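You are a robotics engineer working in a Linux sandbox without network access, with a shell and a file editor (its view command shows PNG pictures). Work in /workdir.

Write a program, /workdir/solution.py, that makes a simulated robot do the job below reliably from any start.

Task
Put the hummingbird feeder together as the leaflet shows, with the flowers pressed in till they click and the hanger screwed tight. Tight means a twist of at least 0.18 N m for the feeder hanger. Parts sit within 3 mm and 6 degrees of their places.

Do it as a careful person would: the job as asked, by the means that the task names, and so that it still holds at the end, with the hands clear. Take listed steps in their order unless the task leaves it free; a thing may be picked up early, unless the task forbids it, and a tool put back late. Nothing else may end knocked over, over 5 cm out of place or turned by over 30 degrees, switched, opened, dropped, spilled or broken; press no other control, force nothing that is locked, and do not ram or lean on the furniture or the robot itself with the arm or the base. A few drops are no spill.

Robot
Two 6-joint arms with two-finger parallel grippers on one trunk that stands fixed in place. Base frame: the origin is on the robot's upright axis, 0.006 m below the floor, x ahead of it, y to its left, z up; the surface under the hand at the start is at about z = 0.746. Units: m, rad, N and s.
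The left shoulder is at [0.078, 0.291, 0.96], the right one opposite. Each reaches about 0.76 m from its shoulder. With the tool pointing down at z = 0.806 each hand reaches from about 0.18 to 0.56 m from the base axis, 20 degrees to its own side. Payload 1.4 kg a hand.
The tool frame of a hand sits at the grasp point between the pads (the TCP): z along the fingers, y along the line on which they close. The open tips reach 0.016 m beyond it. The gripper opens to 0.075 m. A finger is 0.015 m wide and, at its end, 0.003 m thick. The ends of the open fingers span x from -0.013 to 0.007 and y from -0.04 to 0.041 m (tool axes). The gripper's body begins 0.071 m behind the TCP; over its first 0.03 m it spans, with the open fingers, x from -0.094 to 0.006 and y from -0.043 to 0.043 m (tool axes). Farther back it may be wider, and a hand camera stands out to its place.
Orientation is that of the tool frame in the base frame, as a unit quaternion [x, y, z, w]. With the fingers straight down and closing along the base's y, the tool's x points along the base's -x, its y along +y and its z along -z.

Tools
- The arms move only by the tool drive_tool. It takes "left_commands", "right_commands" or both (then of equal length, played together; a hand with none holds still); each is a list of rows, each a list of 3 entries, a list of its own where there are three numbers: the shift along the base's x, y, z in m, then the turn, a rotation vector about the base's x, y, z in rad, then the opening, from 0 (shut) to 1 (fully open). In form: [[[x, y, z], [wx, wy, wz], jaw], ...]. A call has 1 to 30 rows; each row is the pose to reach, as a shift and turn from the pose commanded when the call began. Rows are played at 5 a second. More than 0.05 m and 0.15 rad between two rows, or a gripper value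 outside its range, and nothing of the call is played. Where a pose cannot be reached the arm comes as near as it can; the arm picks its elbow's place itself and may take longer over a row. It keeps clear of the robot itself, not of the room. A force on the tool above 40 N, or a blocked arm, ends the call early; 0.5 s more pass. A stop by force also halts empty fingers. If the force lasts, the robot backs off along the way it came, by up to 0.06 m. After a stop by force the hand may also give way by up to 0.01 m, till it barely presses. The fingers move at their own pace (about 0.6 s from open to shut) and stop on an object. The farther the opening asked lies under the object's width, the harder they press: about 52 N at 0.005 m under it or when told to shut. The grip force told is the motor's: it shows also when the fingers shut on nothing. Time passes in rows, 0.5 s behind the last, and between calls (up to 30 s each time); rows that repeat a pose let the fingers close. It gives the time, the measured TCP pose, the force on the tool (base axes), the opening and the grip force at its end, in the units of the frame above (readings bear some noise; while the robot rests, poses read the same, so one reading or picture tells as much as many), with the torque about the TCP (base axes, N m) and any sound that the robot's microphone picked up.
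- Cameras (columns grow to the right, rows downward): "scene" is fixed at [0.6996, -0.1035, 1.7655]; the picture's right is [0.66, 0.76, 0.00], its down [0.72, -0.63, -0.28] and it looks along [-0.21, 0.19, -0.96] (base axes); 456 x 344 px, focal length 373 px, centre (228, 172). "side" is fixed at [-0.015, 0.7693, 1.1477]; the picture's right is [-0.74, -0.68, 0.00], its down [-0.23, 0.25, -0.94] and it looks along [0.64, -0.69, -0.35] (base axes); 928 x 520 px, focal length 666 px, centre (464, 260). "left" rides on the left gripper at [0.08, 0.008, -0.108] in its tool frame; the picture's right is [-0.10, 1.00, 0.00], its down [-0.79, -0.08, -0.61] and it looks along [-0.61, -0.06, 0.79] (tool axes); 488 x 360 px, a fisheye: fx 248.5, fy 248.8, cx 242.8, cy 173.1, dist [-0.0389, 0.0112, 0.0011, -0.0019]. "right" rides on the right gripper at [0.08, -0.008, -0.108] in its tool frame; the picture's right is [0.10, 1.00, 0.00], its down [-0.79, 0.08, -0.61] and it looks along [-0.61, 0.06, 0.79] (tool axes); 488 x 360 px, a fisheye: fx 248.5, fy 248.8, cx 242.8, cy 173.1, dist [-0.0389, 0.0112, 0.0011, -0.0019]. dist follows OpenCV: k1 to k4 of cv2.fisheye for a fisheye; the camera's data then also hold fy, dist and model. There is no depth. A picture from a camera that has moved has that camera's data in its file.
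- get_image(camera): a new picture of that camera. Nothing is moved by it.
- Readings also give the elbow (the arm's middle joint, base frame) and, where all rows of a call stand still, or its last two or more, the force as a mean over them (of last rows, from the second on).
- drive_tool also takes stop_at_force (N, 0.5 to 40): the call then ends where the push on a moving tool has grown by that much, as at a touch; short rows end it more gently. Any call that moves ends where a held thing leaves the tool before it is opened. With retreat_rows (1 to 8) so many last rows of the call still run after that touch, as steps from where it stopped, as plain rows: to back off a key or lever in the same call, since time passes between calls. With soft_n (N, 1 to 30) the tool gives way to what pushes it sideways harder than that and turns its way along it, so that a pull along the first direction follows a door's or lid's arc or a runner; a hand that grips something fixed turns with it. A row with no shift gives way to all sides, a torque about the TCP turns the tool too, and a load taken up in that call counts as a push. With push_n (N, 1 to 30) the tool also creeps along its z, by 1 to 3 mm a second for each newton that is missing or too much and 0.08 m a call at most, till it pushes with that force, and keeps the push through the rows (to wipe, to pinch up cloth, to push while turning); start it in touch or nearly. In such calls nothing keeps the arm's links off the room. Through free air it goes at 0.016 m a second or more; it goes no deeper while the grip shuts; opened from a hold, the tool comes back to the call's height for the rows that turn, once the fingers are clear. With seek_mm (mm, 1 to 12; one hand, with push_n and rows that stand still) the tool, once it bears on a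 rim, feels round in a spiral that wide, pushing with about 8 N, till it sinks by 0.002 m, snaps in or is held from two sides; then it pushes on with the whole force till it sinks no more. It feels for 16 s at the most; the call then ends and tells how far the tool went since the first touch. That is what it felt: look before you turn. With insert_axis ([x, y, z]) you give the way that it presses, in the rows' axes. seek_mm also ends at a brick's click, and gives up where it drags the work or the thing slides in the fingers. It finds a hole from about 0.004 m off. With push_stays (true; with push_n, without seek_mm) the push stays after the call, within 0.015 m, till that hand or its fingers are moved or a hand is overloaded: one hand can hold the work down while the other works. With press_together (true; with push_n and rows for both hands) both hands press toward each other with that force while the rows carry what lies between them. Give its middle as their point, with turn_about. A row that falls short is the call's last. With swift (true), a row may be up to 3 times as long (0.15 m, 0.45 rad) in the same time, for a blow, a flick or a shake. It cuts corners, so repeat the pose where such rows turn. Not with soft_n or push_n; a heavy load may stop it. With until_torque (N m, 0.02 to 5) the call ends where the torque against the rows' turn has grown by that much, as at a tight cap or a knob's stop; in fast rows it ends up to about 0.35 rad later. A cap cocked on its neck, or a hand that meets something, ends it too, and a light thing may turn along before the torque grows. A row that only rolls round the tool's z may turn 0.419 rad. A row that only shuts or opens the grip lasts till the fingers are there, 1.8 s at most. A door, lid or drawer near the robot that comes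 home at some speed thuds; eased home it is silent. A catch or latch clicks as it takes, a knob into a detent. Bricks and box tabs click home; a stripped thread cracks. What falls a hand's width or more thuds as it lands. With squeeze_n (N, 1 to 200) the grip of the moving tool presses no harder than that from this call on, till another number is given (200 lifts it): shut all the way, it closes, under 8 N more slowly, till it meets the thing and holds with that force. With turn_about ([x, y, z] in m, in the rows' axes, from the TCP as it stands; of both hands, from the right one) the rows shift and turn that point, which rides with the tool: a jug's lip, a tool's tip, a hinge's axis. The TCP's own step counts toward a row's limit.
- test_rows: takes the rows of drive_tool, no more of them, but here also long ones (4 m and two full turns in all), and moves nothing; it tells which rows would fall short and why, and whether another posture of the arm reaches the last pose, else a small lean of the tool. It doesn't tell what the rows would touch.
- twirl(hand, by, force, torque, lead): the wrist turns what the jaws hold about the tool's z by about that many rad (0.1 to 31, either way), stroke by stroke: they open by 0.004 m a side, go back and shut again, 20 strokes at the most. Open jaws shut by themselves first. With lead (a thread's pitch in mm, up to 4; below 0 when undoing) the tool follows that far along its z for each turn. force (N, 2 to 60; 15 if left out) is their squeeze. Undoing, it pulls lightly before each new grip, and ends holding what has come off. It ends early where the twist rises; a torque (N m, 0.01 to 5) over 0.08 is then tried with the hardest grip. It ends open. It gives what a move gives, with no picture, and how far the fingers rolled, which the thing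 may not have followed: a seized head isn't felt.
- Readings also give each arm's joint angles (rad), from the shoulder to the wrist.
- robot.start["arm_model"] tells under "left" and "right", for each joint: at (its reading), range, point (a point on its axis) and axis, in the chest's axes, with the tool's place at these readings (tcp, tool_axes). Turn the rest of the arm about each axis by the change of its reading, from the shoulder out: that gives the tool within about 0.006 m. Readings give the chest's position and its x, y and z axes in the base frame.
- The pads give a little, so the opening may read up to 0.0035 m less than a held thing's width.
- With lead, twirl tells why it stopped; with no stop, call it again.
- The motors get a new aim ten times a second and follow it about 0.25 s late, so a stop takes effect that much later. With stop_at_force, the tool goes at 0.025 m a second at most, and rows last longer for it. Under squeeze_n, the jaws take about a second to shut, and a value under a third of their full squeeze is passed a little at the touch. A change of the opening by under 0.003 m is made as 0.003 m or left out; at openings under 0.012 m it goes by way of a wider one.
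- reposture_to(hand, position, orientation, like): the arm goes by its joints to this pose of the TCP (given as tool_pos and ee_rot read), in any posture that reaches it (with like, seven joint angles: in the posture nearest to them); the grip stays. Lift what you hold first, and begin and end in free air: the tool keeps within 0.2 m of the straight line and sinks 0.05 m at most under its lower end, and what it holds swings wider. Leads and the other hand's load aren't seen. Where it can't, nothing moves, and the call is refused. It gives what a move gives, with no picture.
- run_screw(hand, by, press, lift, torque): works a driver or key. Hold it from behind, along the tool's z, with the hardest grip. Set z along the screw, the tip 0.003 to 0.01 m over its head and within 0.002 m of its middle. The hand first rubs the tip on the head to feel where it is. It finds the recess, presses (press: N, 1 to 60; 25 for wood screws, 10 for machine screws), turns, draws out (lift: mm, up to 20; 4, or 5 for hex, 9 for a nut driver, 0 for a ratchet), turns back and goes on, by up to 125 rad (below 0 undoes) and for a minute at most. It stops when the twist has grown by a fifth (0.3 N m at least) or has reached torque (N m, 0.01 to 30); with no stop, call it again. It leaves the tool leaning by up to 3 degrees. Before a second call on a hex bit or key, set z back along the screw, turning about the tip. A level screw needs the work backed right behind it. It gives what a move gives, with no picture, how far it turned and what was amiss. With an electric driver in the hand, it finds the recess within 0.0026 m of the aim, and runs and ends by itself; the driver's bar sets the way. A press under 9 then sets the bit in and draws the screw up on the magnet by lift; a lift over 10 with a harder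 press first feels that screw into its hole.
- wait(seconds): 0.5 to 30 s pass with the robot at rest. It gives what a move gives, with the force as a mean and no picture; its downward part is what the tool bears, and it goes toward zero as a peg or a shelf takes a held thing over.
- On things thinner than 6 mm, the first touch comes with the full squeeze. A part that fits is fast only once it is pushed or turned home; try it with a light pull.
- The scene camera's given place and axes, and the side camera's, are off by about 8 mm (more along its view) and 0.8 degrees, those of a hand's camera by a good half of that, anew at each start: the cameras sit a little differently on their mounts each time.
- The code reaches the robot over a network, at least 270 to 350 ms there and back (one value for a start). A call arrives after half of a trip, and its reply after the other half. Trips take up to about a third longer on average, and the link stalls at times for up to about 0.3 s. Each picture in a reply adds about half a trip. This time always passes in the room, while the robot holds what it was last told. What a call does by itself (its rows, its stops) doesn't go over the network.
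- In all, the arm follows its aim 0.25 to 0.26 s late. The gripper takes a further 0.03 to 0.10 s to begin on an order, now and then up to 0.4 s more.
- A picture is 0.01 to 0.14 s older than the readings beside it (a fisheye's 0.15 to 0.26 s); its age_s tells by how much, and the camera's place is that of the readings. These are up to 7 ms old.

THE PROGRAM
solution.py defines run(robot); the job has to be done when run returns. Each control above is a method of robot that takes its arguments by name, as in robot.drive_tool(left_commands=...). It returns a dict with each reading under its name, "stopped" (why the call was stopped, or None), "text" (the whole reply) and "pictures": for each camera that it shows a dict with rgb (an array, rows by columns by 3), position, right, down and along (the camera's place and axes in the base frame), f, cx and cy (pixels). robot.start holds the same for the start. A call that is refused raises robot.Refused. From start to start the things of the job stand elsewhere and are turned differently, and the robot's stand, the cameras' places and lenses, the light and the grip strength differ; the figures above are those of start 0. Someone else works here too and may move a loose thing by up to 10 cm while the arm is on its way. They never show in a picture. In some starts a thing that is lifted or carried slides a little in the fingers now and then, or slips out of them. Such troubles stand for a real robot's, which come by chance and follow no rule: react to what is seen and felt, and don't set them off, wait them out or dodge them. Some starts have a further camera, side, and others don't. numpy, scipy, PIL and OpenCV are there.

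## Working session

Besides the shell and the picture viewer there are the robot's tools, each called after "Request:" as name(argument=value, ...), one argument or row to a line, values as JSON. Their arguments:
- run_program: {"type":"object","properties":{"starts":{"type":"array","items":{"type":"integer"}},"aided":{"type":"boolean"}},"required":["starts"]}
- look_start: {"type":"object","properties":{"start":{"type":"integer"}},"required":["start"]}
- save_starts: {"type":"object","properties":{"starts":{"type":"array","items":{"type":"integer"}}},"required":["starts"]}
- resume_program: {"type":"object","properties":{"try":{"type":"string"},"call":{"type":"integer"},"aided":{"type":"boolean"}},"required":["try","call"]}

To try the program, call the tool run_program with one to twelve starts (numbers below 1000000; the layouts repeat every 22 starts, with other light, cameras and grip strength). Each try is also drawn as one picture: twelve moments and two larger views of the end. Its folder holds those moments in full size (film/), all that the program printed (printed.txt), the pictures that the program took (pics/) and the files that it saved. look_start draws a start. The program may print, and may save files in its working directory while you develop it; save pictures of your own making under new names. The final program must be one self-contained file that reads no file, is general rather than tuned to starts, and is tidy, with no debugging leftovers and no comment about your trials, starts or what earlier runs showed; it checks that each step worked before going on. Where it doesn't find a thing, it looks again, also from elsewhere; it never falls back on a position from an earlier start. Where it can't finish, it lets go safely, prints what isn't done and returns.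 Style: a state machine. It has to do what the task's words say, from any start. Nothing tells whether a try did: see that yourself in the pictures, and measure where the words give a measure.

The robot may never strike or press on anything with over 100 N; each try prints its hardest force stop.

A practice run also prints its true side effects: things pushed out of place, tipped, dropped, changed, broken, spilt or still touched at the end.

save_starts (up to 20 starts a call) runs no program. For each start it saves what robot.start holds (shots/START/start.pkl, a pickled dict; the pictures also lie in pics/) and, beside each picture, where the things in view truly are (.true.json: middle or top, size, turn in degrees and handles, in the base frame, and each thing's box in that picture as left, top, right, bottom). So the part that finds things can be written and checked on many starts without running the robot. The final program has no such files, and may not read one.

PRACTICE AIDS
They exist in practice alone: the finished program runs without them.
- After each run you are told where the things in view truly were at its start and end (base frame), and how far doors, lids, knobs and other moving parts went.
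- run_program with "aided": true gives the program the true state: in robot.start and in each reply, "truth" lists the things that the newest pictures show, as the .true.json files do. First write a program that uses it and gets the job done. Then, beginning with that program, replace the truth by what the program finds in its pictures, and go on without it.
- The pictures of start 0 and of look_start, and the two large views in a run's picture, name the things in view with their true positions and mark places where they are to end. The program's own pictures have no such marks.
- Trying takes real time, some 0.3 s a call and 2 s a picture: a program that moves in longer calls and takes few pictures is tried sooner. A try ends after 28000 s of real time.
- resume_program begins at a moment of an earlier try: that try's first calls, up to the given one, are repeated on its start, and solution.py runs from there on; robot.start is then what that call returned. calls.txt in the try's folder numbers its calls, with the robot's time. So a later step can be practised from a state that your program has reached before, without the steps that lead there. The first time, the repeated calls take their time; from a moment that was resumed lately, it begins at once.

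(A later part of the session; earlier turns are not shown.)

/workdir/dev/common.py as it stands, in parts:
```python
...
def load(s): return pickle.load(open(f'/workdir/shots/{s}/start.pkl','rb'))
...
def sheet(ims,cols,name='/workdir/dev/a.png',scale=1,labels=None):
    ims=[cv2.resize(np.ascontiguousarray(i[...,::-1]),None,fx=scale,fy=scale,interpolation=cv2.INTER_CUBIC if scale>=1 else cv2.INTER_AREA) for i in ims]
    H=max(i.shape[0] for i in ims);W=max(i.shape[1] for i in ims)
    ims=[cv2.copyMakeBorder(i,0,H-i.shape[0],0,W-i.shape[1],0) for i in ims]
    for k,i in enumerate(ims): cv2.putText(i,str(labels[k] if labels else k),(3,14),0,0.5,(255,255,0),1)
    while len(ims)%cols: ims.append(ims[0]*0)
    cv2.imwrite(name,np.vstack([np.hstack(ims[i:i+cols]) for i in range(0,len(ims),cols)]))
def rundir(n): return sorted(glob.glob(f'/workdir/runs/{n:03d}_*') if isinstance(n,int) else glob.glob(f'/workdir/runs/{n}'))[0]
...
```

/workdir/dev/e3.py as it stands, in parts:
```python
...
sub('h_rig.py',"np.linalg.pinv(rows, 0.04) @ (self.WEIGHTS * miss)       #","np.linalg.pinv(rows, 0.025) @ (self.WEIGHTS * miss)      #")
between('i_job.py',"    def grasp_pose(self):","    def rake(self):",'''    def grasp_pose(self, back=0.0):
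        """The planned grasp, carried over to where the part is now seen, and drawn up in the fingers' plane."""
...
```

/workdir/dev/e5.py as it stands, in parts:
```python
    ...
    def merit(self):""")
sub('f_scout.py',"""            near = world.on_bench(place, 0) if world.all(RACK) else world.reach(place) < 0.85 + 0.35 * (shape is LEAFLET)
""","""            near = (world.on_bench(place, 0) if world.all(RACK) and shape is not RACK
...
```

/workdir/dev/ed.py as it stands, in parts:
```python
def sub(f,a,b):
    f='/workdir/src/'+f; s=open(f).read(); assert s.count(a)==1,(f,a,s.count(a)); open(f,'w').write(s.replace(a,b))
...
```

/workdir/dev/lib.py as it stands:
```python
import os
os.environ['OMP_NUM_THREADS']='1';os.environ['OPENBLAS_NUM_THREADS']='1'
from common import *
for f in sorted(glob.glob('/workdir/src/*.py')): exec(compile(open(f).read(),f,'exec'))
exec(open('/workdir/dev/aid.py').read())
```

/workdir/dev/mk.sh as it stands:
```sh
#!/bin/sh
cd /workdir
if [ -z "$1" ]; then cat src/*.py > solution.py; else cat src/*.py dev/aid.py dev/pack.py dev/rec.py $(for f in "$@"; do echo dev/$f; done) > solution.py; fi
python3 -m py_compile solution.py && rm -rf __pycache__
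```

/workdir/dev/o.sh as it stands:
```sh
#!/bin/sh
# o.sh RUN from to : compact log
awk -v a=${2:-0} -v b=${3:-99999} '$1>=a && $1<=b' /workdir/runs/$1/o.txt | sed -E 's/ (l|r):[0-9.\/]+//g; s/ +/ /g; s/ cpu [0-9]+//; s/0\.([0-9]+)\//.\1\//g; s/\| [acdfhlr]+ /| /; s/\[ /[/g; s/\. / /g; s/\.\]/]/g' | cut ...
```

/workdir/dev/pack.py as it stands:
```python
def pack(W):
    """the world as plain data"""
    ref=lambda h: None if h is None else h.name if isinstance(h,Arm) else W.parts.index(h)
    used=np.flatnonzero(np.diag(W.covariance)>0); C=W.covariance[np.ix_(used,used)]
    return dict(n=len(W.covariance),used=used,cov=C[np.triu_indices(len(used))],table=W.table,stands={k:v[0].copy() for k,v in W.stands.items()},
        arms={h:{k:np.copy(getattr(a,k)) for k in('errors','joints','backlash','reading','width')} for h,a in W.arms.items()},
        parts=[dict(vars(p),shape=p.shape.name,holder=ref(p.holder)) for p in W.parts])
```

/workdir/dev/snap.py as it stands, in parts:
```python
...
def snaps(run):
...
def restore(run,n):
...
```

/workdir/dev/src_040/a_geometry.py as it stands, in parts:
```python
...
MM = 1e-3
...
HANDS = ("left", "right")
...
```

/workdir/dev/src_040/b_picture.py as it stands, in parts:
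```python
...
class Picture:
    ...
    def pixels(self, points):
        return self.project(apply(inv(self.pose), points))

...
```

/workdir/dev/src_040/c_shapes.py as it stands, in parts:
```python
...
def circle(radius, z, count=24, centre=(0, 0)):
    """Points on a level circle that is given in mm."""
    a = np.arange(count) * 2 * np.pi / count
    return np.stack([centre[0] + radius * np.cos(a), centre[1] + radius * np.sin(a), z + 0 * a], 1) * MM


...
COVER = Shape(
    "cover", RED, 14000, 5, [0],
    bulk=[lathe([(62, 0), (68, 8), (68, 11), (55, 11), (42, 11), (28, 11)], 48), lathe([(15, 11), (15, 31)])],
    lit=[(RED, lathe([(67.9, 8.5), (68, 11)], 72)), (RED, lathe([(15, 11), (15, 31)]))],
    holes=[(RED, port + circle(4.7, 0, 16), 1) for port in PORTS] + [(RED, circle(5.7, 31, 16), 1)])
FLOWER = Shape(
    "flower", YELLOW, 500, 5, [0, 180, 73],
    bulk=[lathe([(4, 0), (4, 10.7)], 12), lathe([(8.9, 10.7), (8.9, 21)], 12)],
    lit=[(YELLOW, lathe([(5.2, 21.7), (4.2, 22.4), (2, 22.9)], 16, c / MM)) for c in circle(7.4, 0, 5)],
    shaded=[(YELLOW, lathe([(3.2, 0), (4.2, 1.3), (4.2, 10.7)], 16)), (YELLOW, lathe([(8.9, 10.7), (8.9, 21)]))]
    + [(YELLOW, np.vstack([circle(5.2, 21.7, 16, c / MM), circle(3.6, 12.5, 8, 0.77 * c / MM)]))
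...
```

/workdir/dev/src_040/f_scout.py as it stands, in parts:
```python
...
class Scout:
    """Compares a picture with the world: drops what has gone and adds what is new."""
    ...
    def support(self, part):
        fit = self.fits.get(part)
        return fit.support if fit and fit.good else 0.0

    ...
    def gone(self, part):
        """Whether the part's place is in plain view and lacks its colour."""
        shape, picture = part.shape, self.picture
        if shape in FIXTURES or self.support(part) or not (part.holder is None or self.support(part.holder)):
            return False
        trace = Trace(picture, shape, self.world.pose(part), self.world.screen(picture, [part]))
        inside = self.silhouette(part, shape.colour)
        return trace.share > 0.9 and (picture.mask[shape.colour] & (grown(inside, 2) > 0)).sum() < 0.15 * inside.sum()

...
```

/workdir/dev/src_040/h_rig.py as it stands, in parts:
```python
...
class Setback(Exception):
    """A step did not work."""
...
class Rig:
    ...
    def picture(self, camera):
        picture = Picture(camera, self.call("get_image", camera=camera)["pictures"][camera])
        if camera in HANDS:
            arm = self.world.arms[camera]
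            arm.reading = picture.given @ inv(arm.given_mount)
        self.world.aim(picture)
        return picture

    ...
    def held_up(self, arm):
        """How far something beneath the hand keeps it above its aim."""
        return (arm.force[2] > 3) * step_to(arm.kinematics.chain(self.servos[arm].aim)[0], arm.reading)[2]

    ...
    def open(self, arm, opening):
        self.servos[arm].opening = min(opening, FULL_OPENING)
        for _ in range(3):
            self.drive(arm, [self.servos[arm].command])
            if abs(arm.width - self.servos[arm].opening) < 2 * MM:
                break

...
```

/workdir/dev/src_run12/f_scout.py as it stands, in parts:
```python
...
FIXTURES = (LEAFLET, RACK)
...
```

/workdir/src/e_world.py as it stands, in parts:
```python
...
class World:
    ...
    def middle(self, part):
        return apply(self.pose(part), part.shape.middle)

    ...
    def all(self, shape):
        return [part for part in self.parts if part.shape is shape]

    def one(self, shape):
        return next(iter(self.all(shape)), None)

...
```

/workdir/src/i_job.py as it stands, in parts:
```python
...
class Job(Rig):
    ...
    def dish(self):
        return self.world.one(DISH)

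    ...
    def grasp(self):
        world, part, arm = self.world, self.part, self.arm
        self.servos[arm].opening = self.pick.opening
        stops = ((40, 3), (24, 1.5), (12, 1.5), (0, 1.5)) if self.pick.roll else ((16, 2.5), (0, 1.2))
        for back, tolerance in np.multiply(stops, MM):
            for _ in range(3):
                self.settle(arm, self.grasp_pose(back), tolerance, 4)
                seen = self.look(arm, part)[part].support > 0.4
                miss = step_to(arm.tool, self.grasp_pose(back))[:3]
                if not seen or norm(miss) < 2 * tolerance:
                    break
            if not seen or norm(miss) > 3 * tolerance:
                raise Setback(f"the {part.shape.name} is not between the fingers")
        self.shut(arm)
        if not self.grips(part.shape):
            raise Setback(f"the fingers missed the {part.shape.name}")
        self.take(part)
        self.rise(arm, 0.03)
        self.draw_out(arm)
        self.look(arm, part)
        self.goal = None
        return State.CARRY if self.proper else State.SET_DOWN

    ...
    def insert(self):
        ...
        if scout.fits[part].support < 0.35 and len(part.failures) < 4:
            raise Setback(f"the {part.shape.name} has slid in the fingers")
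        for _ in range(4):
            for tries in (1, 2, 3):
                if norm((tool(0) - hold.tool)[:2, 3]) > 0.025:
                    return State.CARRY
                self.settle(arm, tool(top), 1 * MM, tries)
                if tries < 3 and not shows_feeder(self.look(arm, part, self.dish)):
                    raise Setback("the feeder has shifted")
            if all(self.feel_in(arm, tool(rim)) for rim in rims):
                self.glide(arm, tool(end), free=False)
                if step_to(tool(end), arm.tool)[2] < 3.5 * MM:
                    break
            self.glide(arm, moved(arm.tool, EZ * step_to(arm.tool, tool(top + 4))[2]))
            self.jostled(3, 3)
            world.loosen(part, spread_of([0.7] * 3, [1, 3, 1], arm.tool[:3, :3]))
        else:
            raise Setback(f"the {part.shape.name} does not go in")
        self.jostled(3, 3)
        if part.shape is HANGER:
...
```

Request:
run_program(
  starts=[6007,6008,6009,6010,6011,6012,6013,6018,6020,6021,6026,6015],
  aided=true,
)

```text
start 6007: the program ran to its end; ended at 1035 s after 540 calls; force stops 0; side effects: none; picture: runs/041_start6007/film.png
truly, at the start (base frame, m): feeder dish middle [0.477, 0.077, 0.78], turned -88.0 degrees; feeder cover middle [0.49, 0.303, 0.755], turned -60.0 degrees; ant guard middle [0.425, -0.314, 0.748], turned -163.0 degrees; feeder flower middle [0.697, -0.206, 0.751], turned -32.0 degrees; feeder flower middle [0.57, -0.054, 0.751], turned -128.0 degrees; feeder flower middle [0.645, -0.03, 0.751], turned 26.0 degrees; feeder flower middle [0.65, -0.097, 0.751], turned 143.0 degrees; feeder flower middle [0.384, -0.239, 0.751], turned -129.0 degrees; feeder hanger middle [0.405, -0.104, 0.749], turned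 -45.0 degrees
truly, at the end (base frame, m): feeder dish middle [0.319, 0.038, 0.78], turned -121.0 degrees; feeder cover middle [0.318, 0.038, 0.778], turned -141.0 degrees; ant guard middle [0.319, 0.038, 0.802], turned -123.0 degrees; feeder flower middle [0.363, 0.04, 0.774], turned -7.0 degrees; feeder flower middle [0.33, 0.082, 0.774], turned -119.0 degrees; feeder flower middle [0.334, -0.004, 0.774], turned 64.0 degrees; feeder flower middle [0.283, 0.01, 0.774], turned 168.0 degrees; feeder flower middle [0.281, 0.063, 0.774], turned 151.0 degrees; feeder hanger middle [0.319, 0.038, 0.846], turned -42.0 degrees
insert: stopped in row 5 (left hand): the held thing left the tool; the commanded pose is now the measured one
approach: the flower is not where it was
set_down: stopped in row 21 (right hand): the held thing left the tool; the commanded pose is now the measured one
grasp: stopped in row 7 (right hand): the held thing left the tool; the commanded pose is now the measured one
The feeder is put together.

start 6008: the program ran to its end; ended at 1056 s after 576 calls; force stops 0; side effects: none; picture: runs/041_start6008/film.png
truly, at the start (base frame, m): feeder dish middle [0.49, -0.049, 0.775], turned 84.0 degrees; feeder cover middle [0.557, 0.22, 0.75], turned -96.0 degrees; ant guard middle [0.575, -0.434, 0.743], turned 156.0 degrees; feeder flower middle [0.518, -0.185, 0.746], turned -111.0 degrees; feeder flower middle [0.434, -0.416, 0.746], turned 87.0 degrees; feeder flower middle [0.744, -0.135, 0.746], turned -86.0 degrees; feeder flower middle [0.361, -0.205, 0.746], turned -26.0 degrees; feeder flower middle [0.746, -0.068, 0.746], turned -141.0 degrees; feeder hanger middle [0.599, -0.282, 0.744], turned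 -10.0 degrees
truly, at the end (base frame, m): feeder dish middle [0.346, -0.048, 0.775], turned 76.0 degrees; feeder cover middle [0.346, -0.048, 0.773], turned -143.0 degrees; ant guard middle [0.347, -0.048, 0.797], turned -168.0 degrees; feeder flower middle [0.31, -0.075, 0.769], turned -164.0 degrees; feeder flower middle [0.359, -0.005, 0.769], turned 140.0 degrees; feeder flower middle [0.36, -0.09, 0.769], turned -109.0 degrees; feeder flower middle [0.391, -0.047, 0.769], turned -22.0 degrees; feeder flower middle [0.309, -0.022, 0.769], turned 180.0 degrees; feeder hanger middle [0.346, -0.048, 0.841], turned 51.0 degrees
insert: the flower does not go in
press: the flower has not clicked
Not done: no click was heard from 1 of the flowers

start 6009: the program ran to its end; ended at 854 s after 439 calls; force stops 0; side effects: none; picture: runs/041_start6009/film.png
truly, at the start (base frame, m): feeder dish middle [0.613, 0.114, 0.773], turned -156.0 degrees; feeder cover middle [0.552, 0.355, 0.748], turned 151.0 degrees; ant guard middle [0.456, -0.103, 0.741], turned -103.0 degrees; feeder flower middle [0.576, -0.043, 0.744], turned 48.0 degrees; feeder flower middle [0.469, -0.222, 0.744], turned -140.0 degrees; feeder flower middle [0.403, 0.128, 0.744], turned 46.0 degrees; feeder flower middle [0.371, 0.061, 0.744], turned -66.0 degrees; feeder flower middle [0.453, 0.062, 0.744], turned -76.0 degrees; feeder hanger middle [0.664, -0.259, 0.742], turned -120.0 degrees
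truly, at the end (base frame, m): feeder dish middle [0.311, -0.083, 0.773], turned 118.0 degrees; feeder cover middle [0.311, -0.083, 0.771], turned 46.0 degrees; ant guard middle [0.311, -0.084, 0.795], turned -130.0 degrees; feeder flower middle [0.29, -0.043, 0.767], turned 94.0 degrees; feeder flower middle [0.266, -0.09, 0.767], turned -139.0 degrees; feeder flower middle [0.342, -0.051, 0.767], turned -29.0 degrees; feeder flower middle [0.351, -0.103, 0.767], turned -104.0 degrees; feeder flower middle [0.304, -0.127, 0.767], turned -162.0 degrees; feeder hanger middle [0.311, -0.083, 0.839], turned 17.0 degrees
The feeder is put together.

start 6010: the program ran to its end; ended at 866 s after 468 calls; force stops 0; side effects: none; picture: runs/041_start6010/film.png
truly, at the start (base frame, m): feeder dish middle [0.503, 0.139, 0.778], turned 176.0 degrees; feeder cover middle [0.398, 0.366, 0.753], turned 119.0 degrees; ant guard middle [0.538, -0.024, 0.746], turned -143.0 degrees; feeder flower middle [0.484, -0.281, 0.749], turned 119.0 degrees; feeder flower middle [0.529, -0.145, 0.749], turned 102.0 degrees; feeder flower middle [0.647, -0.262, 0.749], turned 119.0 degrees; feeder flower middle [0.726, -0.092, 0.749], turned -6.0 degrees; feeder flower middle [0.34, -0.072, 0.749], turned -45.0 degrees; feeder hanger middle [0.419, -0.05, 0.747], turned -31.0 degrees
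truly, at the end (base frame, m): feeder dish middle [0.316, 0.07, 0.778], turned 125.0 degrees; feeder cover middle [0.316, 0.071, 0.776], turned 35.0 degrees; ant guard middle [0.316, 0.071, 0.8], turned -133.0 degrees; feeder flower middle [0.271, 0.072, 0.773], turned 128.0 degrees; feeder flower middle [0.302, 0.028, 0.773], turned 112.0 degrees; feeder flower middle [0.353, 0.097, 0.773], turned 172.0 degrees; feeder flower middle [0.303, 0.114, 0.773], turned 47.0 degrees; feeder flower middle [0.352, 0.044, 0.773], turned -50.0 degrees; feeder hanger middle [0.316, 0.07, 0.845], turned 71.0 degrees
approach: no way to take up the flower
grasp: the flower is not between the fingers
grasp: the flower is not between the fingers
The feeder is put together.

start 6011: the program ran to its end; ended at 773 s after 415 calls; force stops 0; side effects: none; picture: runs/041_start6011/film.png
truly, at the start (base frame, m): feeder dish middle [0.539, 0.209, 0.787], turned 91.0 degrees; feeder cover middle [0.536, 0.423, 0.762], turned 70.0 degrees; ant guard middle [0.51, -0.017, 0.755], turned -32.0 degrees; feeder flower middle [0.291, 0.061, 0.758], turned -15.0 degrees; feeder flower middle [0.515, 0.057, 0.758], turned -159.0 degrees; feeder flower middle [0.471, -0.206, 0.758], turned 160.0 degrees; feeder flower middle [0.361, 0.158, 0.758], turned 158.0 degrees; feeder flower middle [0.373, -0.144, 0.758], turned 105.0 degrees; feeder hanger middle [0.378, -0.253, 0.756], turned -38.0 degrees
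truly, at the end (base frame, m): feeder dish middle [0.359, 0.299, 0.787], turned 71.0 degrees; feeder cover middle [0.358, 0.299, 0.785], turned 19.0 degrees; ant guard middle [0.358, 0.299, 0.809], turned -41.0 degrees; feeder flower middle [0.386, 0.263, 0.781], turned 11.0 degrees; feeder flower middle [0.333, 0.262, 0.781], turned 146.0 degrees; feeder flower middle [0.315, 0.312, 0.781], turned -149.0 degrees; feeder flower middle [0.358, 0.344, 0.781], turned 99.0 degrees; feeder flower middle [0.401, 0.314, 0.781], turned 146.0 degrees; feeder hanger middle [0.359, 0.299, 0.853], turned 113.0 degrees
approach: the flower is not where it was
The feeder is put together.

start 6012: the program ran to its end; ended at 882 s after 469 calls; force stops 0; side effects: none; picture: runs/041_start6012/film.png
truly, at the start (base frame, m): feeder dish middle [0.39, 0.226, 0.774], turned -15.0 degrees; feeder cover middle [0.523, 0.504, 0.749], turned 24.0 degrees; ant guard middle [0.626, -0.094, 0.742], turned -133.0 degrees; feeder flower middle [0.502, 0.104, 0.745], turned 3.0 degrees; feeder flower middle [0.524, -0.124, 0.745], turned -6.0 degrees; feeder flower middle [0.596, -0.005, 0.745], turned -11.0 degrees; feeder flower middle [0.537, -0.24, 0.745], turned -119.0 degrees; feeder flower middle [0.44, 0.025, 0.745], turned -130.0 degrees; feeder hanger middle [0.335, 0.003, 0.743], turned 77.0 degrees
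truly, at the end (base frame, m): feeder dish middle [0.309, -0.145, 0.774], turned -106.0 degrees; feeder cover middle [0.309, -0.145, 0.772], turned -87.0 degrees; ant guard middle [0.309, -0.144, 0.796], turned -163.0 degrees; feeder flower middle [0.28, -0.11, 0.769], turned 152.0 degrees; feeder flower middle [0.333, -0.107, 0.769], turned -7.0 degrees; feeder flower middle [0.267, -0.161, 0.769], turned -44.0 degrees; feeder flower middle [0.311, -0.19, 0.769], turned -165.0 degrees; feeder flower middle [0.352, -0.157, 0.769], turned -172.0 degrees; feeder hanger middle [0.309, -0.145, 0.841], turned 169.0 degrees
insert: stopped in row 5 (left hand): the held thing left the tool; the commanded pose is now the measured one
approach: the flower is not where it was
The feeder is put together.

start 6013: the program ran to its end; ended at 793 s after 418 calls; force stops 0; side effects: none; picture: runs/041_start6013/film.png
truly, at the start (base frame, m): feeder dish middle [0.377, 0.112, 0.786], turned -43.0 degrees; feeder cover middle [0.724, 0.317, 0.761], turned 100.0 degrees; ant guard middle [0.491, -0.278, 0.754], turned -126.0 degrees; feeder flower middle [0.59, -0.196, 0.757], turned -84.0 degrees; feeder flower middle [0.578, -0.125, 0.757], turned -60.0 degrees; feeder flower middle [0.546, 0.118, 0.757], turned -73.0 degrees; feeder flower middle [0.364, -0.078, 0.757], turned 40.0 degrees; feeder flower middle [0.435, -0.061, 0.757], turned 163.0 degrees; feeder hanger middle [0.655, 0.009, 0.755], turned 48.0 degrees
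truly, at the end (base frame, m): feeder dish middle [0.369, 0.105, 0.786], turned -73.0 degrees; feeder cover middle [0.369, 0.105, 0.784], turned 35.0 degrees; ant guard middle [0.368, 0.105, 0.808], turned -97.0 degrees; feeder flower middle [0.406, 0.131, 0.78], turned -86.0 degrees; feeder flower middle [0.356, 0.148, 0.78], turned -2.0 degrees; feeder flower middle [0.355, 0.063, 0.78], turned -135.0 degrees; feeder flower middle [0.405, 0.078, 0.78], turned 24.0 degrees; feeder flower middle [0.325, 0.106, 0.78], turned -166.0 degrees; feeder hanger middle [0.369, 0.105, 0.852], turned 105.0 degrees
The feeder is put together.

start 6018: the program ran to its end; ended at 841 s after 435 calls; force stops 0; side effects: none; picture: runs/041_start6018/film.png
truly, at the start (base frame, m): feeder dish middle [0.395, 0.573, 0.785], turned 40.0 degrees; feeder cover middle [0.081, 0.61, 0.76], turned -91.0 degrees; ant guard middle [0.296, 0.436, 0.753], turned -34.0 degrees; feeder flower middle [0.204, 0.376, 0.756], turned -111.0 degrees; feeder flower middle [0.661, 0.363, 0.756], turned 135.0 degrees; feeder flower middle [0.415, 0.41, 0.756], turned 156.0 degrees; feeder flower middle [0.519, 0.075, 0.756], turned -50.0 degrees; feeder flower middle [0.25, 0.262, 0.756], turned -71.0 degrees; feeder hanger middle [0.495, 0.384, 0.754], turned 31.0 degrees
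truly, at the end (base frame, m): feeder dish middle [0.387, 0.565, 0.785], turned 22.0 degrees; feeder cover middle [0.387, 0.565, 0.783], turned -162.0 degrees; ant guard middle [0.387, 0.565, 0.807], turned -69.0 degrees; feeder flower middle [0.414, 0.601, 0.779], turned -147.0 degrees; feeder flower middle [0.361, 0.602, 0.779], turned 118.0 degrees; feeder flower middle [0.43, 0.551, 0.779], turned 150.0 degrees; feeder flower middle [0.387, 0.52, 0.779], turned 41.0 degrees; feeder flower middle [0.344, 0.551, 0.779], turned 29.0 degrees; feeder hanger middle [0.387, 0.565, 0.851], turned -170.0 degrees
The feeder is put together.

start 6020: the program ran to its end; ended at 772 s after 409 calls; force stops 0; side effects: none; picture: runs/041_start6020/film.png
truly, at the start (base frame, m): feeder dish middle [0.421, 0.16, 0.782], turned -107.0 degrees; feeder cover middle [0.558, 0.37, 0.757], turned -74.0 degrees; ant guard middle [0.59, 0.0, 0.75], turned 169.0 degrees; feeder flower middle [0.329, -0.178, 0.753], turned 128.0 degrees; feeder flower middle [0.516, -0.157, 0.753], turned -64.0 degrees; feeder flower middle [0.421, -0.151, 0.753], turned 31.0 degrees; feeder flower middle [0.348, -0.118, 0.753], turned -50.0 degrees; feeder flower middle [0.547, -0.213, 0.753], turned 85.0 degrees; feeder hanger middle [0.345, -0.03, 0.751], turned -67.0 degrees
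truly, at the end (base frame, m): feeder dish middle [0.321, 0.123, 0.782], turned -141.0 degrees; feeder cover middle [0.321, 0.124, 0.78], turned -140.0 degrees; ant guard middle [0.321, 0.124, 0.804], turned 179.0 degrees; feeder flower middle [0.286, 0.095, 0.777], turned 137.0 degrees; feeder flower middle [0.283, 0.148, 0.777], turned 22.0 degrees; feeder flower middle [0.366, 0.126, 0.777], turned 42.0 degrees; feeder flower middle [0.338, 0.082, 0.777], turned -39.0 degrees; feeder flower middle [0.332, 0.167, 0.777], turned 172.0 degrees; feeder hanger middle [0.321, 0.123, 0.849], turned -36.0 degrees
The feeder is put together.

start 6021: the program ran to its end; ended at 890 s after 466 calls; force stops 0; side effects: none; picture: runs/041_start6021/film.png
truly, at the start (base frame, m): feeder dish middle [0.419, 0.133, 0.781], turned 15.0 degrees; feeder cover middle [0.55, 0.345, 0.756], turned 14.0 degrees; ant guard middle [0.688, -0.037, 0.749], turned 162.0 degrees; feeder flower middle [0.382, -0.221, 0.752], turned -13.0 degrees; feeder flower middle [0.618, 0.095, 0.752], turned 92.0 degrees; feeder flower middle [0.575, 0.04, 0.752], turned -37.0 degrees; feeder flower middle [0.361, -0.077, 0.752], turned -150.0 degrees; feeder flower middle [0.545, -0.22, 0.752], turned -132.0 degrees; feeder hanger middle [0.342, -0.274, 0.75], turned -119.0 degrees
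truly, at the end (base frame, m): feeder dish middle [0.319, 0.075, 0.781], turned -31.0 degrees; feeder cover middle [0.319, 0.076, 0.779], turned -66.0 degrees; ant guard middle [0.319, 0.075, 0.802], turned 160.0 degrees; feeder flower middle [0.285, 0.046, 0.775], turned 2.0 degrees; feeder flower middle [0.363, 0.08, 0.775], turned 70.0 degrees; feeder flower middle [0.328, 0.12, 0.775], turned -82.0 degrees; feeder flower middle [0.337, 0.034, 0.775], turned -180.0 degrees; feeder flower middle [0.28, 0.098, 0.775], turned -76.0 degrees; feeder hanger middle [0.319, 0.075, 0.847], turned 149.0 degrees
The feeder is put together.

start 6026: the program ran to its end; ended at 871 s after 463 calls; force stops 0; side effects: none; picture: runs/041_start6026/film.png
truly, at the start (base frame, m): feeder dish middle [0.417, 0.178, 0.781], turned 2.0 degrees; feeder cover middle [0.656, 0.352, 0.756], turned -119.0 degrees; ant guard middle [0.567, 0.186, 0.749], turned -101.0 degrees; feeder flower middle [0.588, 0.048, 0.752], turned 155.0 degrees; feeder flower middle [0.424, -0.055, 0.752], turned 122.0 degrees; feeder flower middle [0.375, 0.03, 0.752], turned -137.0 degrees; feeder flower middle [0.725, 0.02, 0.752], turned 61.0 degrees; feeder flower middle [0.492, -0.039, 0.752], turned -17.0 degrees; feeder hanger middle [0.425, -0.18, 0.75], turned -120.0 degrees
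truly, at the end (base frame, m): feeder dish middle [0.414, 0.176, 0.781], turned -28.0 degrees; feeder cover middle [0.413, 0.176, 0.779], turned -170.0 degrees; ant guard middle [0.414, 0.177, 0.803], turned -128.0 degrees; feeder flower middle [0.393, 0.216, 0.776], turned 141.0 degrees; feeder flower middle [0.407, 0.132, 0.776], turned 107.0 degrees; feeder flower middle [0.454, 0.156, 0.776], turned -138.0 degrees; feeder flower middle [0.445, 0.209, 0.776], turned -135.0 degrees; feeder flower middle [0.369, 0.169, 0.776], turned -16.0 degrees; feeder hanger middle [0.414, 0.176, 0.848], turned -34.0 degrees
The feeder is put together.

start 6015: the program ran to its end; ended at 1061 s after 540 calls; force stops 0; side effects: none; picture: runs/041_start6015/film.png
truly, at the start (base frame, m): feeder dish middle [0.622, 0.173, 0.784], turned 0.0 degrees; feeder cover middle [0.582, 0.402, 0.759], turned 53.0 degrees; ant guard middle [0.605, -0.02, 0.752], turned 171.0 degrees; feeder flower middle [0.396, -0.163, 0.755], turned 60.0 degrees; feeder flower middle [0.347, 0.022, 0.755], turned 68.0 degrees; feeder flower middle [0.56, -0.233, 0.755], turned -164.0 degrees; feeder flower middle [0.524, -0.253, 0.755], turned -22.0 degrees; feeder flower middle [0.322, -0.299, 0.755], turned 172.0 degrees; feeder hanger middle [0.407, 0.164, 0.753], turned 19.0 degrees
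truly, at the end (base frame, m): feeder dish middle [0.27, -0.111, 0.784], turned -100.0 degrees; feeder cover middle [0.27, -0.111, 0.782], turned -48.0 degrees; ant guard middle [0.27, -0.111, 0.805], turned 174.0 degrees; feeder flower middle [0.3, -0.144, 0.778], turned 34.0 degrees; feeder flower middle [0.265, -0.066, 0.778], turned 27.0 degrees; feeder flower middle [0.248, -0.15, 0.778], turned -158.0 degrees; feeder flower middle [0.226, -0.102, 0.778], turned -138.0 degrees; feeder flower middle [0.311, -0.093, 0.778], turned 177.0 degrees; feeder hanger middle [0.27, -0.111, 0.85], turned -29.0 degrees
set_down: stopped in row 4 (left hand): the held thing left the tool; the commanded pose is now the measured one
insert: stopped in row 18 (left hand): the held thing left the tool; the commanded pose is now the measured one
The feeder is put together.
```

```bash
cd /workdir/dev; ./o.sh 041_start6008 | grep -B75 -A3 "SETBACK insert" | grep -v "push 2" | cut -c1-120; ./o.sh 041_start6008 | grep -B75 "SETBACK insert" | grep "push 2" | head -12 | cut -c1-80; ./o.sh 041_start6008 | grep -B22 -A22 "SETBACK press" | cut -c1-120
```

```text
269 scout scene l77 r81 d95 c82 a89 | miss f [500 -107 747] t0 e[-2 -5 1] T0
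269 == SEARCH flower t 476
269 == SEARCH flower t 476
269 known a[570 -440 743] t0 e[-5 -6 0] T0; h[594 -288 744] t102 e[-5 -6 0] T102; f[500 -107 747] t0 e[-2 -5 1] T0
269 == CHOOSE flower t 476
270 scout scene l76 r80 d94 c82 a90 | miss f [500 -107 747] t0 e[-2 -5 1] T0
270 == APPROACH flower t 476
272 scout right l86 d76 r89 f82 F81 f78 h83 | miss f [500 -107 747] t0 e[-2 -5 1] T0
272 pick flower r [500 -107 757] y30 p20 t-0 r0 g20 c0.1
272 == GRASP flower t 482
274 look l90 d72 r84 F83 f82 h86 | [500 -107 747] t0 e[-2 -5 1] T0
277 look l90 d67 r85 F85 h83 | [500 -107 747] t0 e[-2 -5 1] T0
279 shut [22.5] 54.0
281 look l87 d76 r83 f89 F87 f80 h84 | [497 -108 775] t0 e[-3 -5 0] T1
281 == CARRY flower t 496
281 goal r [310 -73 784] y45 p20 t-0 r0 g20 c0.1 INSERT
281 == INSERT flower t 496
283 scout right l73 d73 c70 r78 F67 f77 f70 f79 h84 f79 | miss [312 -74 805] t4 e[-2 -1 0] T1
284 BUMP dev [-0.7 -1.5 7.0] F [-1 -2 7] M 0.04
285 look l71 d72 c86 r77 F69 f72 f87 f78 | [310 -75 793] t1 e[-2 -1 -0] T4
286 BUMP dev [0.4 -1.6 7.3] F [-1 -2 5] M 0.03
288 look l71 d72 c88 r75 F70 f81 f88 f74 | [310 -75 793] t0 e[-3 -2 0] T5
289 BUMP dev [0.6 -1.6 7.6] F [-1 -1 8] M 0.04
290 BUMP dev [0.5 -1.5 7.2] F [-1 -1 6] M -0.01
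292 push 0 dev [1.1 -1.0 16.2] F [-3 -2 14] M 0.0
300 BUMP dev [2.8 2.1 6.8] F [-1 -1 5] M -0.01
301 look l72 d74 c87 r80 F77 f71 f78 f85 | [314 -72 793] t1 e[-2 -2 -0] T4
302 BUMP dev [3.8 1.4 7.1] F [-0 -1 7] M 0.02
303 BUMP dev [3.7 1.8 7.0] F [-2 -1 6] M 0.03
304 look l72 d73 c88 r87 F75 f79 f80 f85 | [314 -71 793] t1 e[-2 -1 -0] T4
305 BUMP dev [3.2 2.1 7.3] F [-1 -1 7] M 0.0
308 push 0 dev [4.2 2.1 16.3] F [-2 -2 14] M -0.02
316 BUMP dev [5.8 3.6 7.0] F [-2 -1 8] M -0.01
317 look d72 l71 c88 r83 F76 f72 f85 f80 | [316 -68 793] t0 e[-3 -1 -0] T4
318 BUMP dev [5.7 4.6 7.6] F [0 -1 8] M -0.03
319 BUMP dev [6.3 3.6 7.3] F [-0 -2 6] M 0.01
320 look d70 l71 c87 r85 F72 f69 f80 f75 | [316 -69 793] t2 e[-3 -2 0] T3
321 BUMP dev [6.6 2.8 6.8] F [-2 -2 9] M 0.01
322 BUMP dev [5.6 3.8 6.9] F [-0 0 6] M 0.0
323 BUMP dev [5.5 4.0 6.9] F [0 -0 6] M -0.01
324 push 0 dev [6.4 3.9 16.0] F [-2 -3 15] M 0.01
332 BUMP dev [6.9 4.6 6.6] F [-1 -2 8] M -0.01
333 look d72 l72 c87 r85 F72 f78 f79 f80 | [318 -67 793] t1 e[-2 -2 -0] T3
334 BUMP dev [7.4 4.9 7.2] F [0 -0 7] M -0.03
335 BUMP dev [7.3 4.9 7.2] F [-0 -0 6] M 0.01
336 look d72 l72 c86 r85 F72 f75 f78 f81 | [318 -67 793] t2 e[-2 -2 -0] T2
337 BUMP dev [7.0 4.7 7.1] F [-1 0 5] M 0.01
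338 BUMP dev [7.0 4.9 7.0] F [-0 -0 6] M -0.01
339 BUMP dev [7.0 4.9 7.0] F [-0 -0 5] M 0.0
340 push 0 dev [6.9 5.7 16.1] F [-2 -3 14] M -0.04
347 BUMP dev [1.8 0.1 2.7] F [-0 -2 5] M 0.01
347 !! SETBACK insert the flower does not go in
347 == RECOVER flower t 621
348 push 0 dev [1.8 0.1 2.7] F [-1 -1 3] M 0.02
350 scout scene l76 r80 d96 a90 | miss [317 -67 819] t5 e[-2 -2 1] T2
293 push 2 dev [1.0 -0.6 13.7] F [-1 -2 12] M -0.03
294 push 2 dev [2.1 -0.6 13.4] F [-1 -3 15] M -0.01
295 push 2 dev [2.3 0.7 13.7] F [-1 -1 13] M -0.01
296 push 2 dev [4.3 0.4 13.6] F [-1 -2 14] M 0.03
297 push 2 dev [4.3 2.7 13.7] F [0 -1 11] M 0.03
298 push 2 dev [6.0 3.5 13.7] F [-1 -2 15] M 0.03
309 push 2 dev [6.0 3.1 13.6] F [-1 -2 14] M -0.01
310 push 2 dev [7.9 4.7 13.6] F [-1 -1 13] M -0.01
311 push 2 dev [9.0 6.9 13.8] F [-1 -2 14] M 0.0
312 push 2 dev [11.5 8.0 13.9] F [0 -1 14] M -0.01
313 push 2 dev [12.2 10.6 14.3] F [-0 0 12] M 0.04
314 push 2 dev [13.6 12.4 14.2] F [1 -0 10] M 0.01
348 push 0 dev [1.8 0.1 2.7] F [-1 -1 3] M 0.02
350 scout scene l76 r80 d96 a90 | miss [317 -67 819] t5 e[-2 -2 1] T2
350 == SET_DOWN flower t 625
352 scout right r76 d75 c73 F86 a86 f75 f73 f68 f61 h76 | miss [369 -208 774] t1 e[-3 -2 -0] T2
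353 push 0 dev [-0.7 0.3 -2.2] F [-0 -1 1] M 0.01
354 push 0 dev [-0.3 0.6 -1.6] F [0 -0 1] M 0.0
355 push 0 dev [-0.4 1.5 -0.7] F [-1 -1 3] M -0.01
358 scout right r74 d73 c71 F82 a78 f75 f75 f63 f56 h83 | miss [369 -209 747] t0 e[-4 -2 1] T0
358 == CHOOSE flower t 640
359 scout scene l76 r80 d86 c96 a91 | miss [369 -209 747] t0 e[-4 -2 1] T0
359 == VERIFY flower t 640
360 look r72 d74 c71 f84 a76 F76 f71 f67 f55 h85 | [312 -72 770] t2 e[-2 -2 1] T0
360 == PRESS flower t 640
363 push 0 dev [0.5 -0.0 1.3] F [-1 0 2] M -0.01
364 push 7 dev [-0.6 0.2 -0.0] F [0 -0 8] M 0.0
365 push 11 dev [-1.1 0.2 -0.4] F [-1 -0 12] M -0.01
366 push 15 dev [-0.5 -1.2 -0.9] F [0 1 17] M -0.06
367 push 20 dev [-0.8 -1.4 -1.4] F [0 0 22] M -0.01
368 push 25 dev [-3.4 -2.7 -3.5] F [-0 1 24] M -0.01
369 push 29 dev [-5.8 -3.9 -7.0] F [-0 2 27] M -0.01
370 push 0 dev [0.1 0.4 1.4] F [0 -2 5] M -0.02
373 look d75 c84 F88 f90 f73 | [311 -72 770] t2 e[-3 -2 1] T0
373 !! SETBACK press the flower has not clicked
373 == RECOVER flower t 664
374 push 0 dev [0.7 0.2 -0.2] F [1 0 -0] M -0.03
377 scout right d77 c84 r79 F80 f79 f71 f72 a86 f85 h68 | miss [312 -72 770] t1 e[-2 -2 1] T0
377 == SEARCH flower t 671
377 known a[570 -440 743] t0 e[-5 -6 0] T0; h[594 -288 745] t102 e[-5 -6 1] T102; f[369 -209 747] t0 e[-4 -2 1] T0; f[31
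377 == CHOOSE flower t 671
378 scout scene l77 r82 d93 a91 | miss [312 -72 770] t1 e[-2 -2 1] T0
378 == VERIFY flower t 671
379 look d78 c84 r77 F82 f77 f72 f75 a84 f85 h64 | [312 -72 770] t1 e[-2 -2 1] T0
379 == PRESS flower t 671
383 push 0 dev [0.2 0.2 1.8] F [-1 -0 2] M 0.02
384 push 7 dev [-0.3 -0.4 0.8] F [-2 0 8] M -0.04
385 push 11 dev [-1.5 0.5 0.0] F [-1 2 12] M 0.02
386 push 15 dev [-1.2 -0.3 -0.6] F [-2 1 17] M 0.03
387 push 20 dev [-1.8 -0.5 -1.1] F [-1 1 21] M 0.03
388 push 25 dev [-4.2 -2.2 -3.0] F [-0 2 24] M 0.0
389 push 29 dev [-5.2 -3.0 -4.6] F [-0 3 27] M 0.01
390 push 0 dev [0.7 0.6 1.6] F [-1 0 5] M -0.01
393 look d76 c85 F92 f82 f73 | [312 -73 770] t1 e[-2 -3 1] T0
393 == CHOOSE flower t 697
394 scout scene l77 r83 d91 a89 | miss [312 -73 770] t1 e[-2 -3 1] T0
394 == APPROACH flower t 697
```

```bash
cd /workdir/dev; ./o.sh 041_start6008 150 268 | grep "scout\|== PRESS\|== SET_D\|adopt" | cut -c1-120 | tail -32; cat > t37.py <<'EOF'
from snap import *
from multiprocessing import Pool
def f(r):
    r=os.path.basename(r); S=pickle.load(open(rundir(r)+'/snaps.pkl','rb')); last=None; out=[]
    for n,s in sorted(S.items()):
        k=sum(p['done'] for p in s['parts'])
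        if last and k<last[1]: out.append((r,last[0],last[1],k))
        last=n,k
    return out
print(sum(Pool(8).map(f,sorted(glob.glob('/workdir/runs/03[026]_*')+glob.glob('/workdir/runs/04*'))),[]))
EOF
python3 t37.py
```

```text
151 adopt? hanger 0.67 [595 -287 744] 101
151 scout right l75 r82 d80 c74 h65 F83 f63 f71 f57 f65 | miss [515 -189 747] t0 e[-3 -4 1] T0
162 scout right l73 d73 c92 r82 F67 f74 f80 h77 | miss [315 -75 807] t1 e[-2 -2 1] T1
172 == PRESS flower t 300
181 scout scene l77 r83 d93 a92 | miss [312 -75 771] t1 e[-2 -3 2] T0
183 scout right l69 F83 f87 | miss [743 -142 747] t0 e[-1 -7 1] T0
196 == SET_DOWN flower t 342
198 scout right F75 | miss [401 229 779] t1 e[3 -4 1] T0
204 scout right F83 | miss [399 235 747] t0 e[1 -0 1] T0
205 scout scene l77 r83 d95 c93 a88 | miss [399 235 747] t0 e[1 -0 1] T0
209 scout left d83 c79 r93 F80 f69 f66 a85 | miss [398 232 747] t0 e[0 -3 1] T0
220 scout left d86 l75 c92 F76 f81 f82 | miss [364 -73 809] t0 e[-2 -3 1] T2
234 == PRESS flower t 413
243 scout scene l76 r81 d94 c98 a90 | miss [363 -69 770] t1 e[-2 -3 1] T0
246 scout right l64 F88 | miss [745 -75 747] t0 e[-1 -7 1] T0
259 == SET_DOWN flower t 460
261 scout right l78 d51 f60 F58 f57 h93 | miss [500 -111 778] t5 e[-4 -6 2] T6
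267 scout right l76 d58 f84 F91 f76 | miss [500 -107 747] t0 e[-2 -5 1] T0
268 scout scene l75 r82 d95 c92 a92 | miss f [500 -107 747] t0 e[-2 -5 1] T0
[('036_start5025', 470, 7, 1), ('041_start6008', 268, 5, 4)]
```

```bash
cd /workdir/dev; cat > t38.py <<'EOF'
from snap import *
ims=[]
for n in (243,261,267,268):
    J,P=restore('041_start6008',n); W=J.world
    F=lambda:[np.round(W.middle(p)[:2]*1e3).astype(int).tolist() for p in W.all(FLOWER) if p.done]
    a=F(); s=Scout(W,P); print(n,a,F(),[s.gone(p) for p in W.all(FLOWER) if p.done],s.support(W.one(COVER)),J.dish.spin_known,W.one(COVER).spin_known)
    im=np.clip(P.rgb,0,255).astype(np.uint8).copy(); c=P.pixels(W.middle(J.dish)); k=6 if P.name=='scene' else 1.5
    im=cv2.warpAffine(im,np.array([[k,0,200-k*c[0]],[0,k,200-k*c[1]]],float),(400,400),flags=cv2.INTER_CUBIC)
    for p in W.all(FLOWER): cv2.circle(im,tuple(int(v) for v in (P.pixels(W.middle(p))-c)*k+200),3,(0,255,255),-1)
    ims.append(im)
sheet(ims,4,scale=.8)
EOF
python3 t38.py
```

```text
243 [[329, 9], [375, -18], [310, -74], [362, -69]] [[330, 10], [375, -17], [310, -73], [363, -69]] [np.False_, np.False_, np.False_, np.False_] 0.9759669676286788 True True
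261 [[330, 10], [375, -17], [310, -73], [363, -69]] [[330, 10], [375, -17], [310, -73], [363, -69]] [False, False, False, False] 0.0 True True
267 [[330, 10], [375, -17], [310, -73], [363, -69]] [[330, 10], [375, -17], [310, -74], [363, -69]] [False, False, False, False] 0.0 True True
268 [[330, 10], [375, -17], [310, -74], [363, -69]] [[330, 10], [375, -17], [310, -74], [363, -69]] [np.False_, np.False_, np.True_, np.False_] 0.9164066237738059 True True
```

View /workdir/dev/a.png

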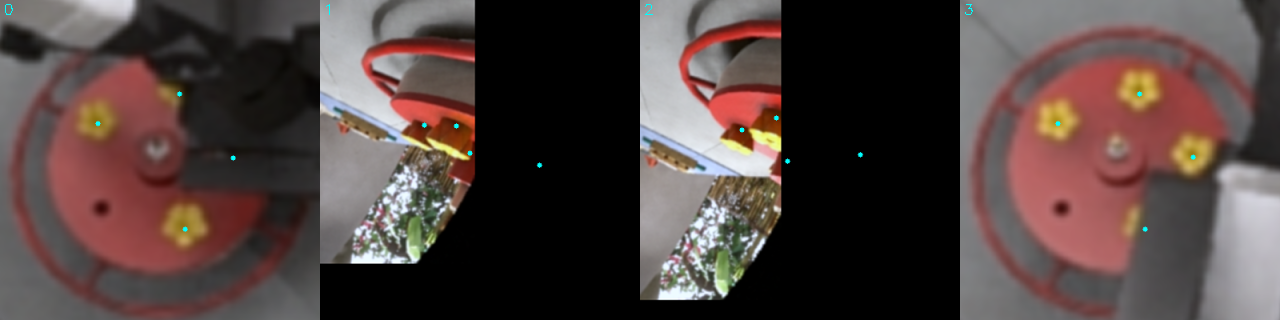

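```bash
cd /workdir/dev; python3 - <<'EOF'
from ed import *
sub('f_scout.py','''        if shape in FIXTURES or self.support(part) or not (part.holder is None or self.support(part.holder)):
            return False
''','''        placed = part.holder is None or (picture.name in HANDS and self.support(part.holder))
        if shape in FIXTURES or self.support(part) or not placed:
            return False
''')
sub('i_job.py','''                    raise Setback("the feeder has shifted")
''','''                    raise Setback("the feeder has shifted")
            if self.held_up(arm) > 5 * MM:
                raise Setback(f"something is in the way of the {part.shape.name}")
''')
EOF
./o.sh 041_start6010 | grep -B8 -A62 "SETBACK approach" | cut -c1-130
```

```text
203 push 0 dev [0.4 1.0 1.6] F [0 -0 0] M 0.01
204 push 7 dev [0.2 0.4 -0.9] F [0 -1 8] M 0.04
205 push 11 dev [1.5 -0.9 -2.8] F [-1 -1 11] M 0.01 snap
206 push 0 dev [1.4 1.0 0.2] F [0 -1 0] M 0.01 snap
209 look l73 d90 c90 f89 f87 F94 | [342 111 774] t1 e[5 -4 1] T0
209 == CHOOSE flower t 359
210 scout scene l80 r82 d96 a91 | miss [341 111 774] t1 e[4 -4 1] T0
210 == APPROACH flower t 359
210 !! SETBACK approach no way to take up the flower
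210 pick flower None
210 == RECOVER flower t 359
211 push 0 dev [0.4 0.3 1.4] F [-0 0 -0] M 0.01
214 scout right d81 r71 c87 a87 f94 h80 f89 f84 | miss [439 -33 747] t75 e[85 -98 -26] T0
214 removed flower [435 -22 744]
214 == SEARCH flower t 367
214 known a[542 -30 747] t0 e[4 -6 1] T0; h[423 -55 748] t102 e[4 -5 1] T102; f[732 -100 750] t0 e[6 -8 1] T0
214 == CHOOSE flower t 367
215 scout scene l79 d94 c98 a67 | miss -
215 == APPROACH flower t 367
217 scout right l69 F86 | miss [732 -100 750] t0 e[6 -8 1] T0
217 pick flower r [732 -100 760] y15 p55 t0 r0 g20 c2.2
217 == GRASP flower t 375
219 look l55 F77 | [732 -100 750] t0 e[6 -8 1] T0
224 look l29! F32! | [732 -100 750] t0 e[6 -8 1] T0
224 !! SETBACK grasp the flower is not between the fingers
224 == RECOVER flower t 386
225 push 0 dev [-0.9 -0.9 -3.6] F [-0 -0 -0] M 0.0
229 scout right l77 a81 F81 | miss [732 -100 750] t0 e[6 -8 1] T0
229 == SEARCH flower t 393
229 known a[542 -30 747] t0 e[4 -6 1] T0; h[423 -55 748] t102 e[4 -5 1] T102; f[732 -100 750] t0 e[6 -8 1] T0
229 == CHOOSE flower t 393
230 scout scene l81 r83 d95 c97 a91 | miss [732 -100 750] t0 e[6 -8 1] T0
230 == APPROACH flower t 393
232 scout right l73 F87 | miss [732 -100 750] t0 e[6 -8 1] T0
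232 pick flower r [732 -100 760] y15 p55 t0 r0 g20 c3.7
232 == GRASP flower t 400
234 look l57 F81 | [732 -100 750] t0 e[6 -8 1] T0
237 look l27! F39! | [732 -100 750] t0 e[6 -8 1] T0
237 !! SETBACK grasp the flower is not between the fingers
237 == RECOVER flower t 408
238 push 0 dev [-0.0 -0.2 -1.7] F [0 0 -0] M 0.0
242 scout right l79 a80 F81 | miss [732 -100 750] t0 e[6 -8 1] T0
242 == SEARCH flower t 416
242 known a[542 -30 747] t0 e[4 -6 1] T0; h[423 -55 748] t102 e[4 -5 1] T102; f[732 -100 750] t0 e[6 -8 1] T0
242 == CHOOSE flower t 416
243 scout scene l79 r86 d95 c97 a92 | miss [732 -100 750] t0 e[6 -8 1] T0
243 == APPROACH flower t 416
245 scout right l83 F88 | miss [732 -100 750] t0 e[6 -8 1] T0
245 pinch flower r [732 -100 758] y9 p56 t0 r20 g20 c3.0
245 == GRASP flower t 423
247 look l87 F84 | [732 -100 750] t0 e[6 -8 1] T0
252 look l79 F72 | [732 -100 750] t0 e[6 -8 1] T0
255 look l78 F62 | [732 -100 750] t0 e[6 -8 1] T0
258 look l72 F49 | [732 -100 750] t2 e[6 -8 1] T0
260 shut [22.1] 50.3
262 look l83 F65 | [730 -99 776] t3 e[5 -8 2] T1
262 == SET_DOWN flower t 447
264 scout right r88 l83 F63 | miss [468 -347 781] t1 e[3 -7 1] T1
265 push 0 dev [-1.1 1.2 0.2] F [-1 -0 0] M 0.0
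266 push 0 dev [-2.3 1.6 0.2] F [-0 0 1] M -0.02
267 push 0 dev [-1.3 0.3 0.3] F [1 0 -1] M -0.02
270 scout right r91 l81 F86 | miss [468 -349 750] t0 e[3 -7 -0] T0
270 == CHOOSE flower t 463
271 scout scene l82 r82 d95 c98 a92 | miss [468 -349 750] t0 e[3 -7 -0] T0
271 == APPROACH flower t 463
273 scout right l78 r76 F84 a78 | miss [468 -349 750] t0 e[3 -7 -0] T0
273 pick flower r [468 -349 760] y0 p20 t-0 r0 g20 c0.1
273 == GRASP flower t 467
275 look l77 r75 F85 a74 | [468 -349 750] t0 e[3 -7 -0] T0
277 look l77 r78 F84 a75 | [468 -349 750] t0 e[3 -7 -0] T0
279 shut [22.3] 52.9
```

```bash
cd /workdir/dev; python3 - <<'EOF'
from ed import *
sub('i_job.py','[part].support > 0.4','[part].support > (0.4 if back else 0.25)')
EOF
./mk.sh trace.py
```

```text
(no output)
```

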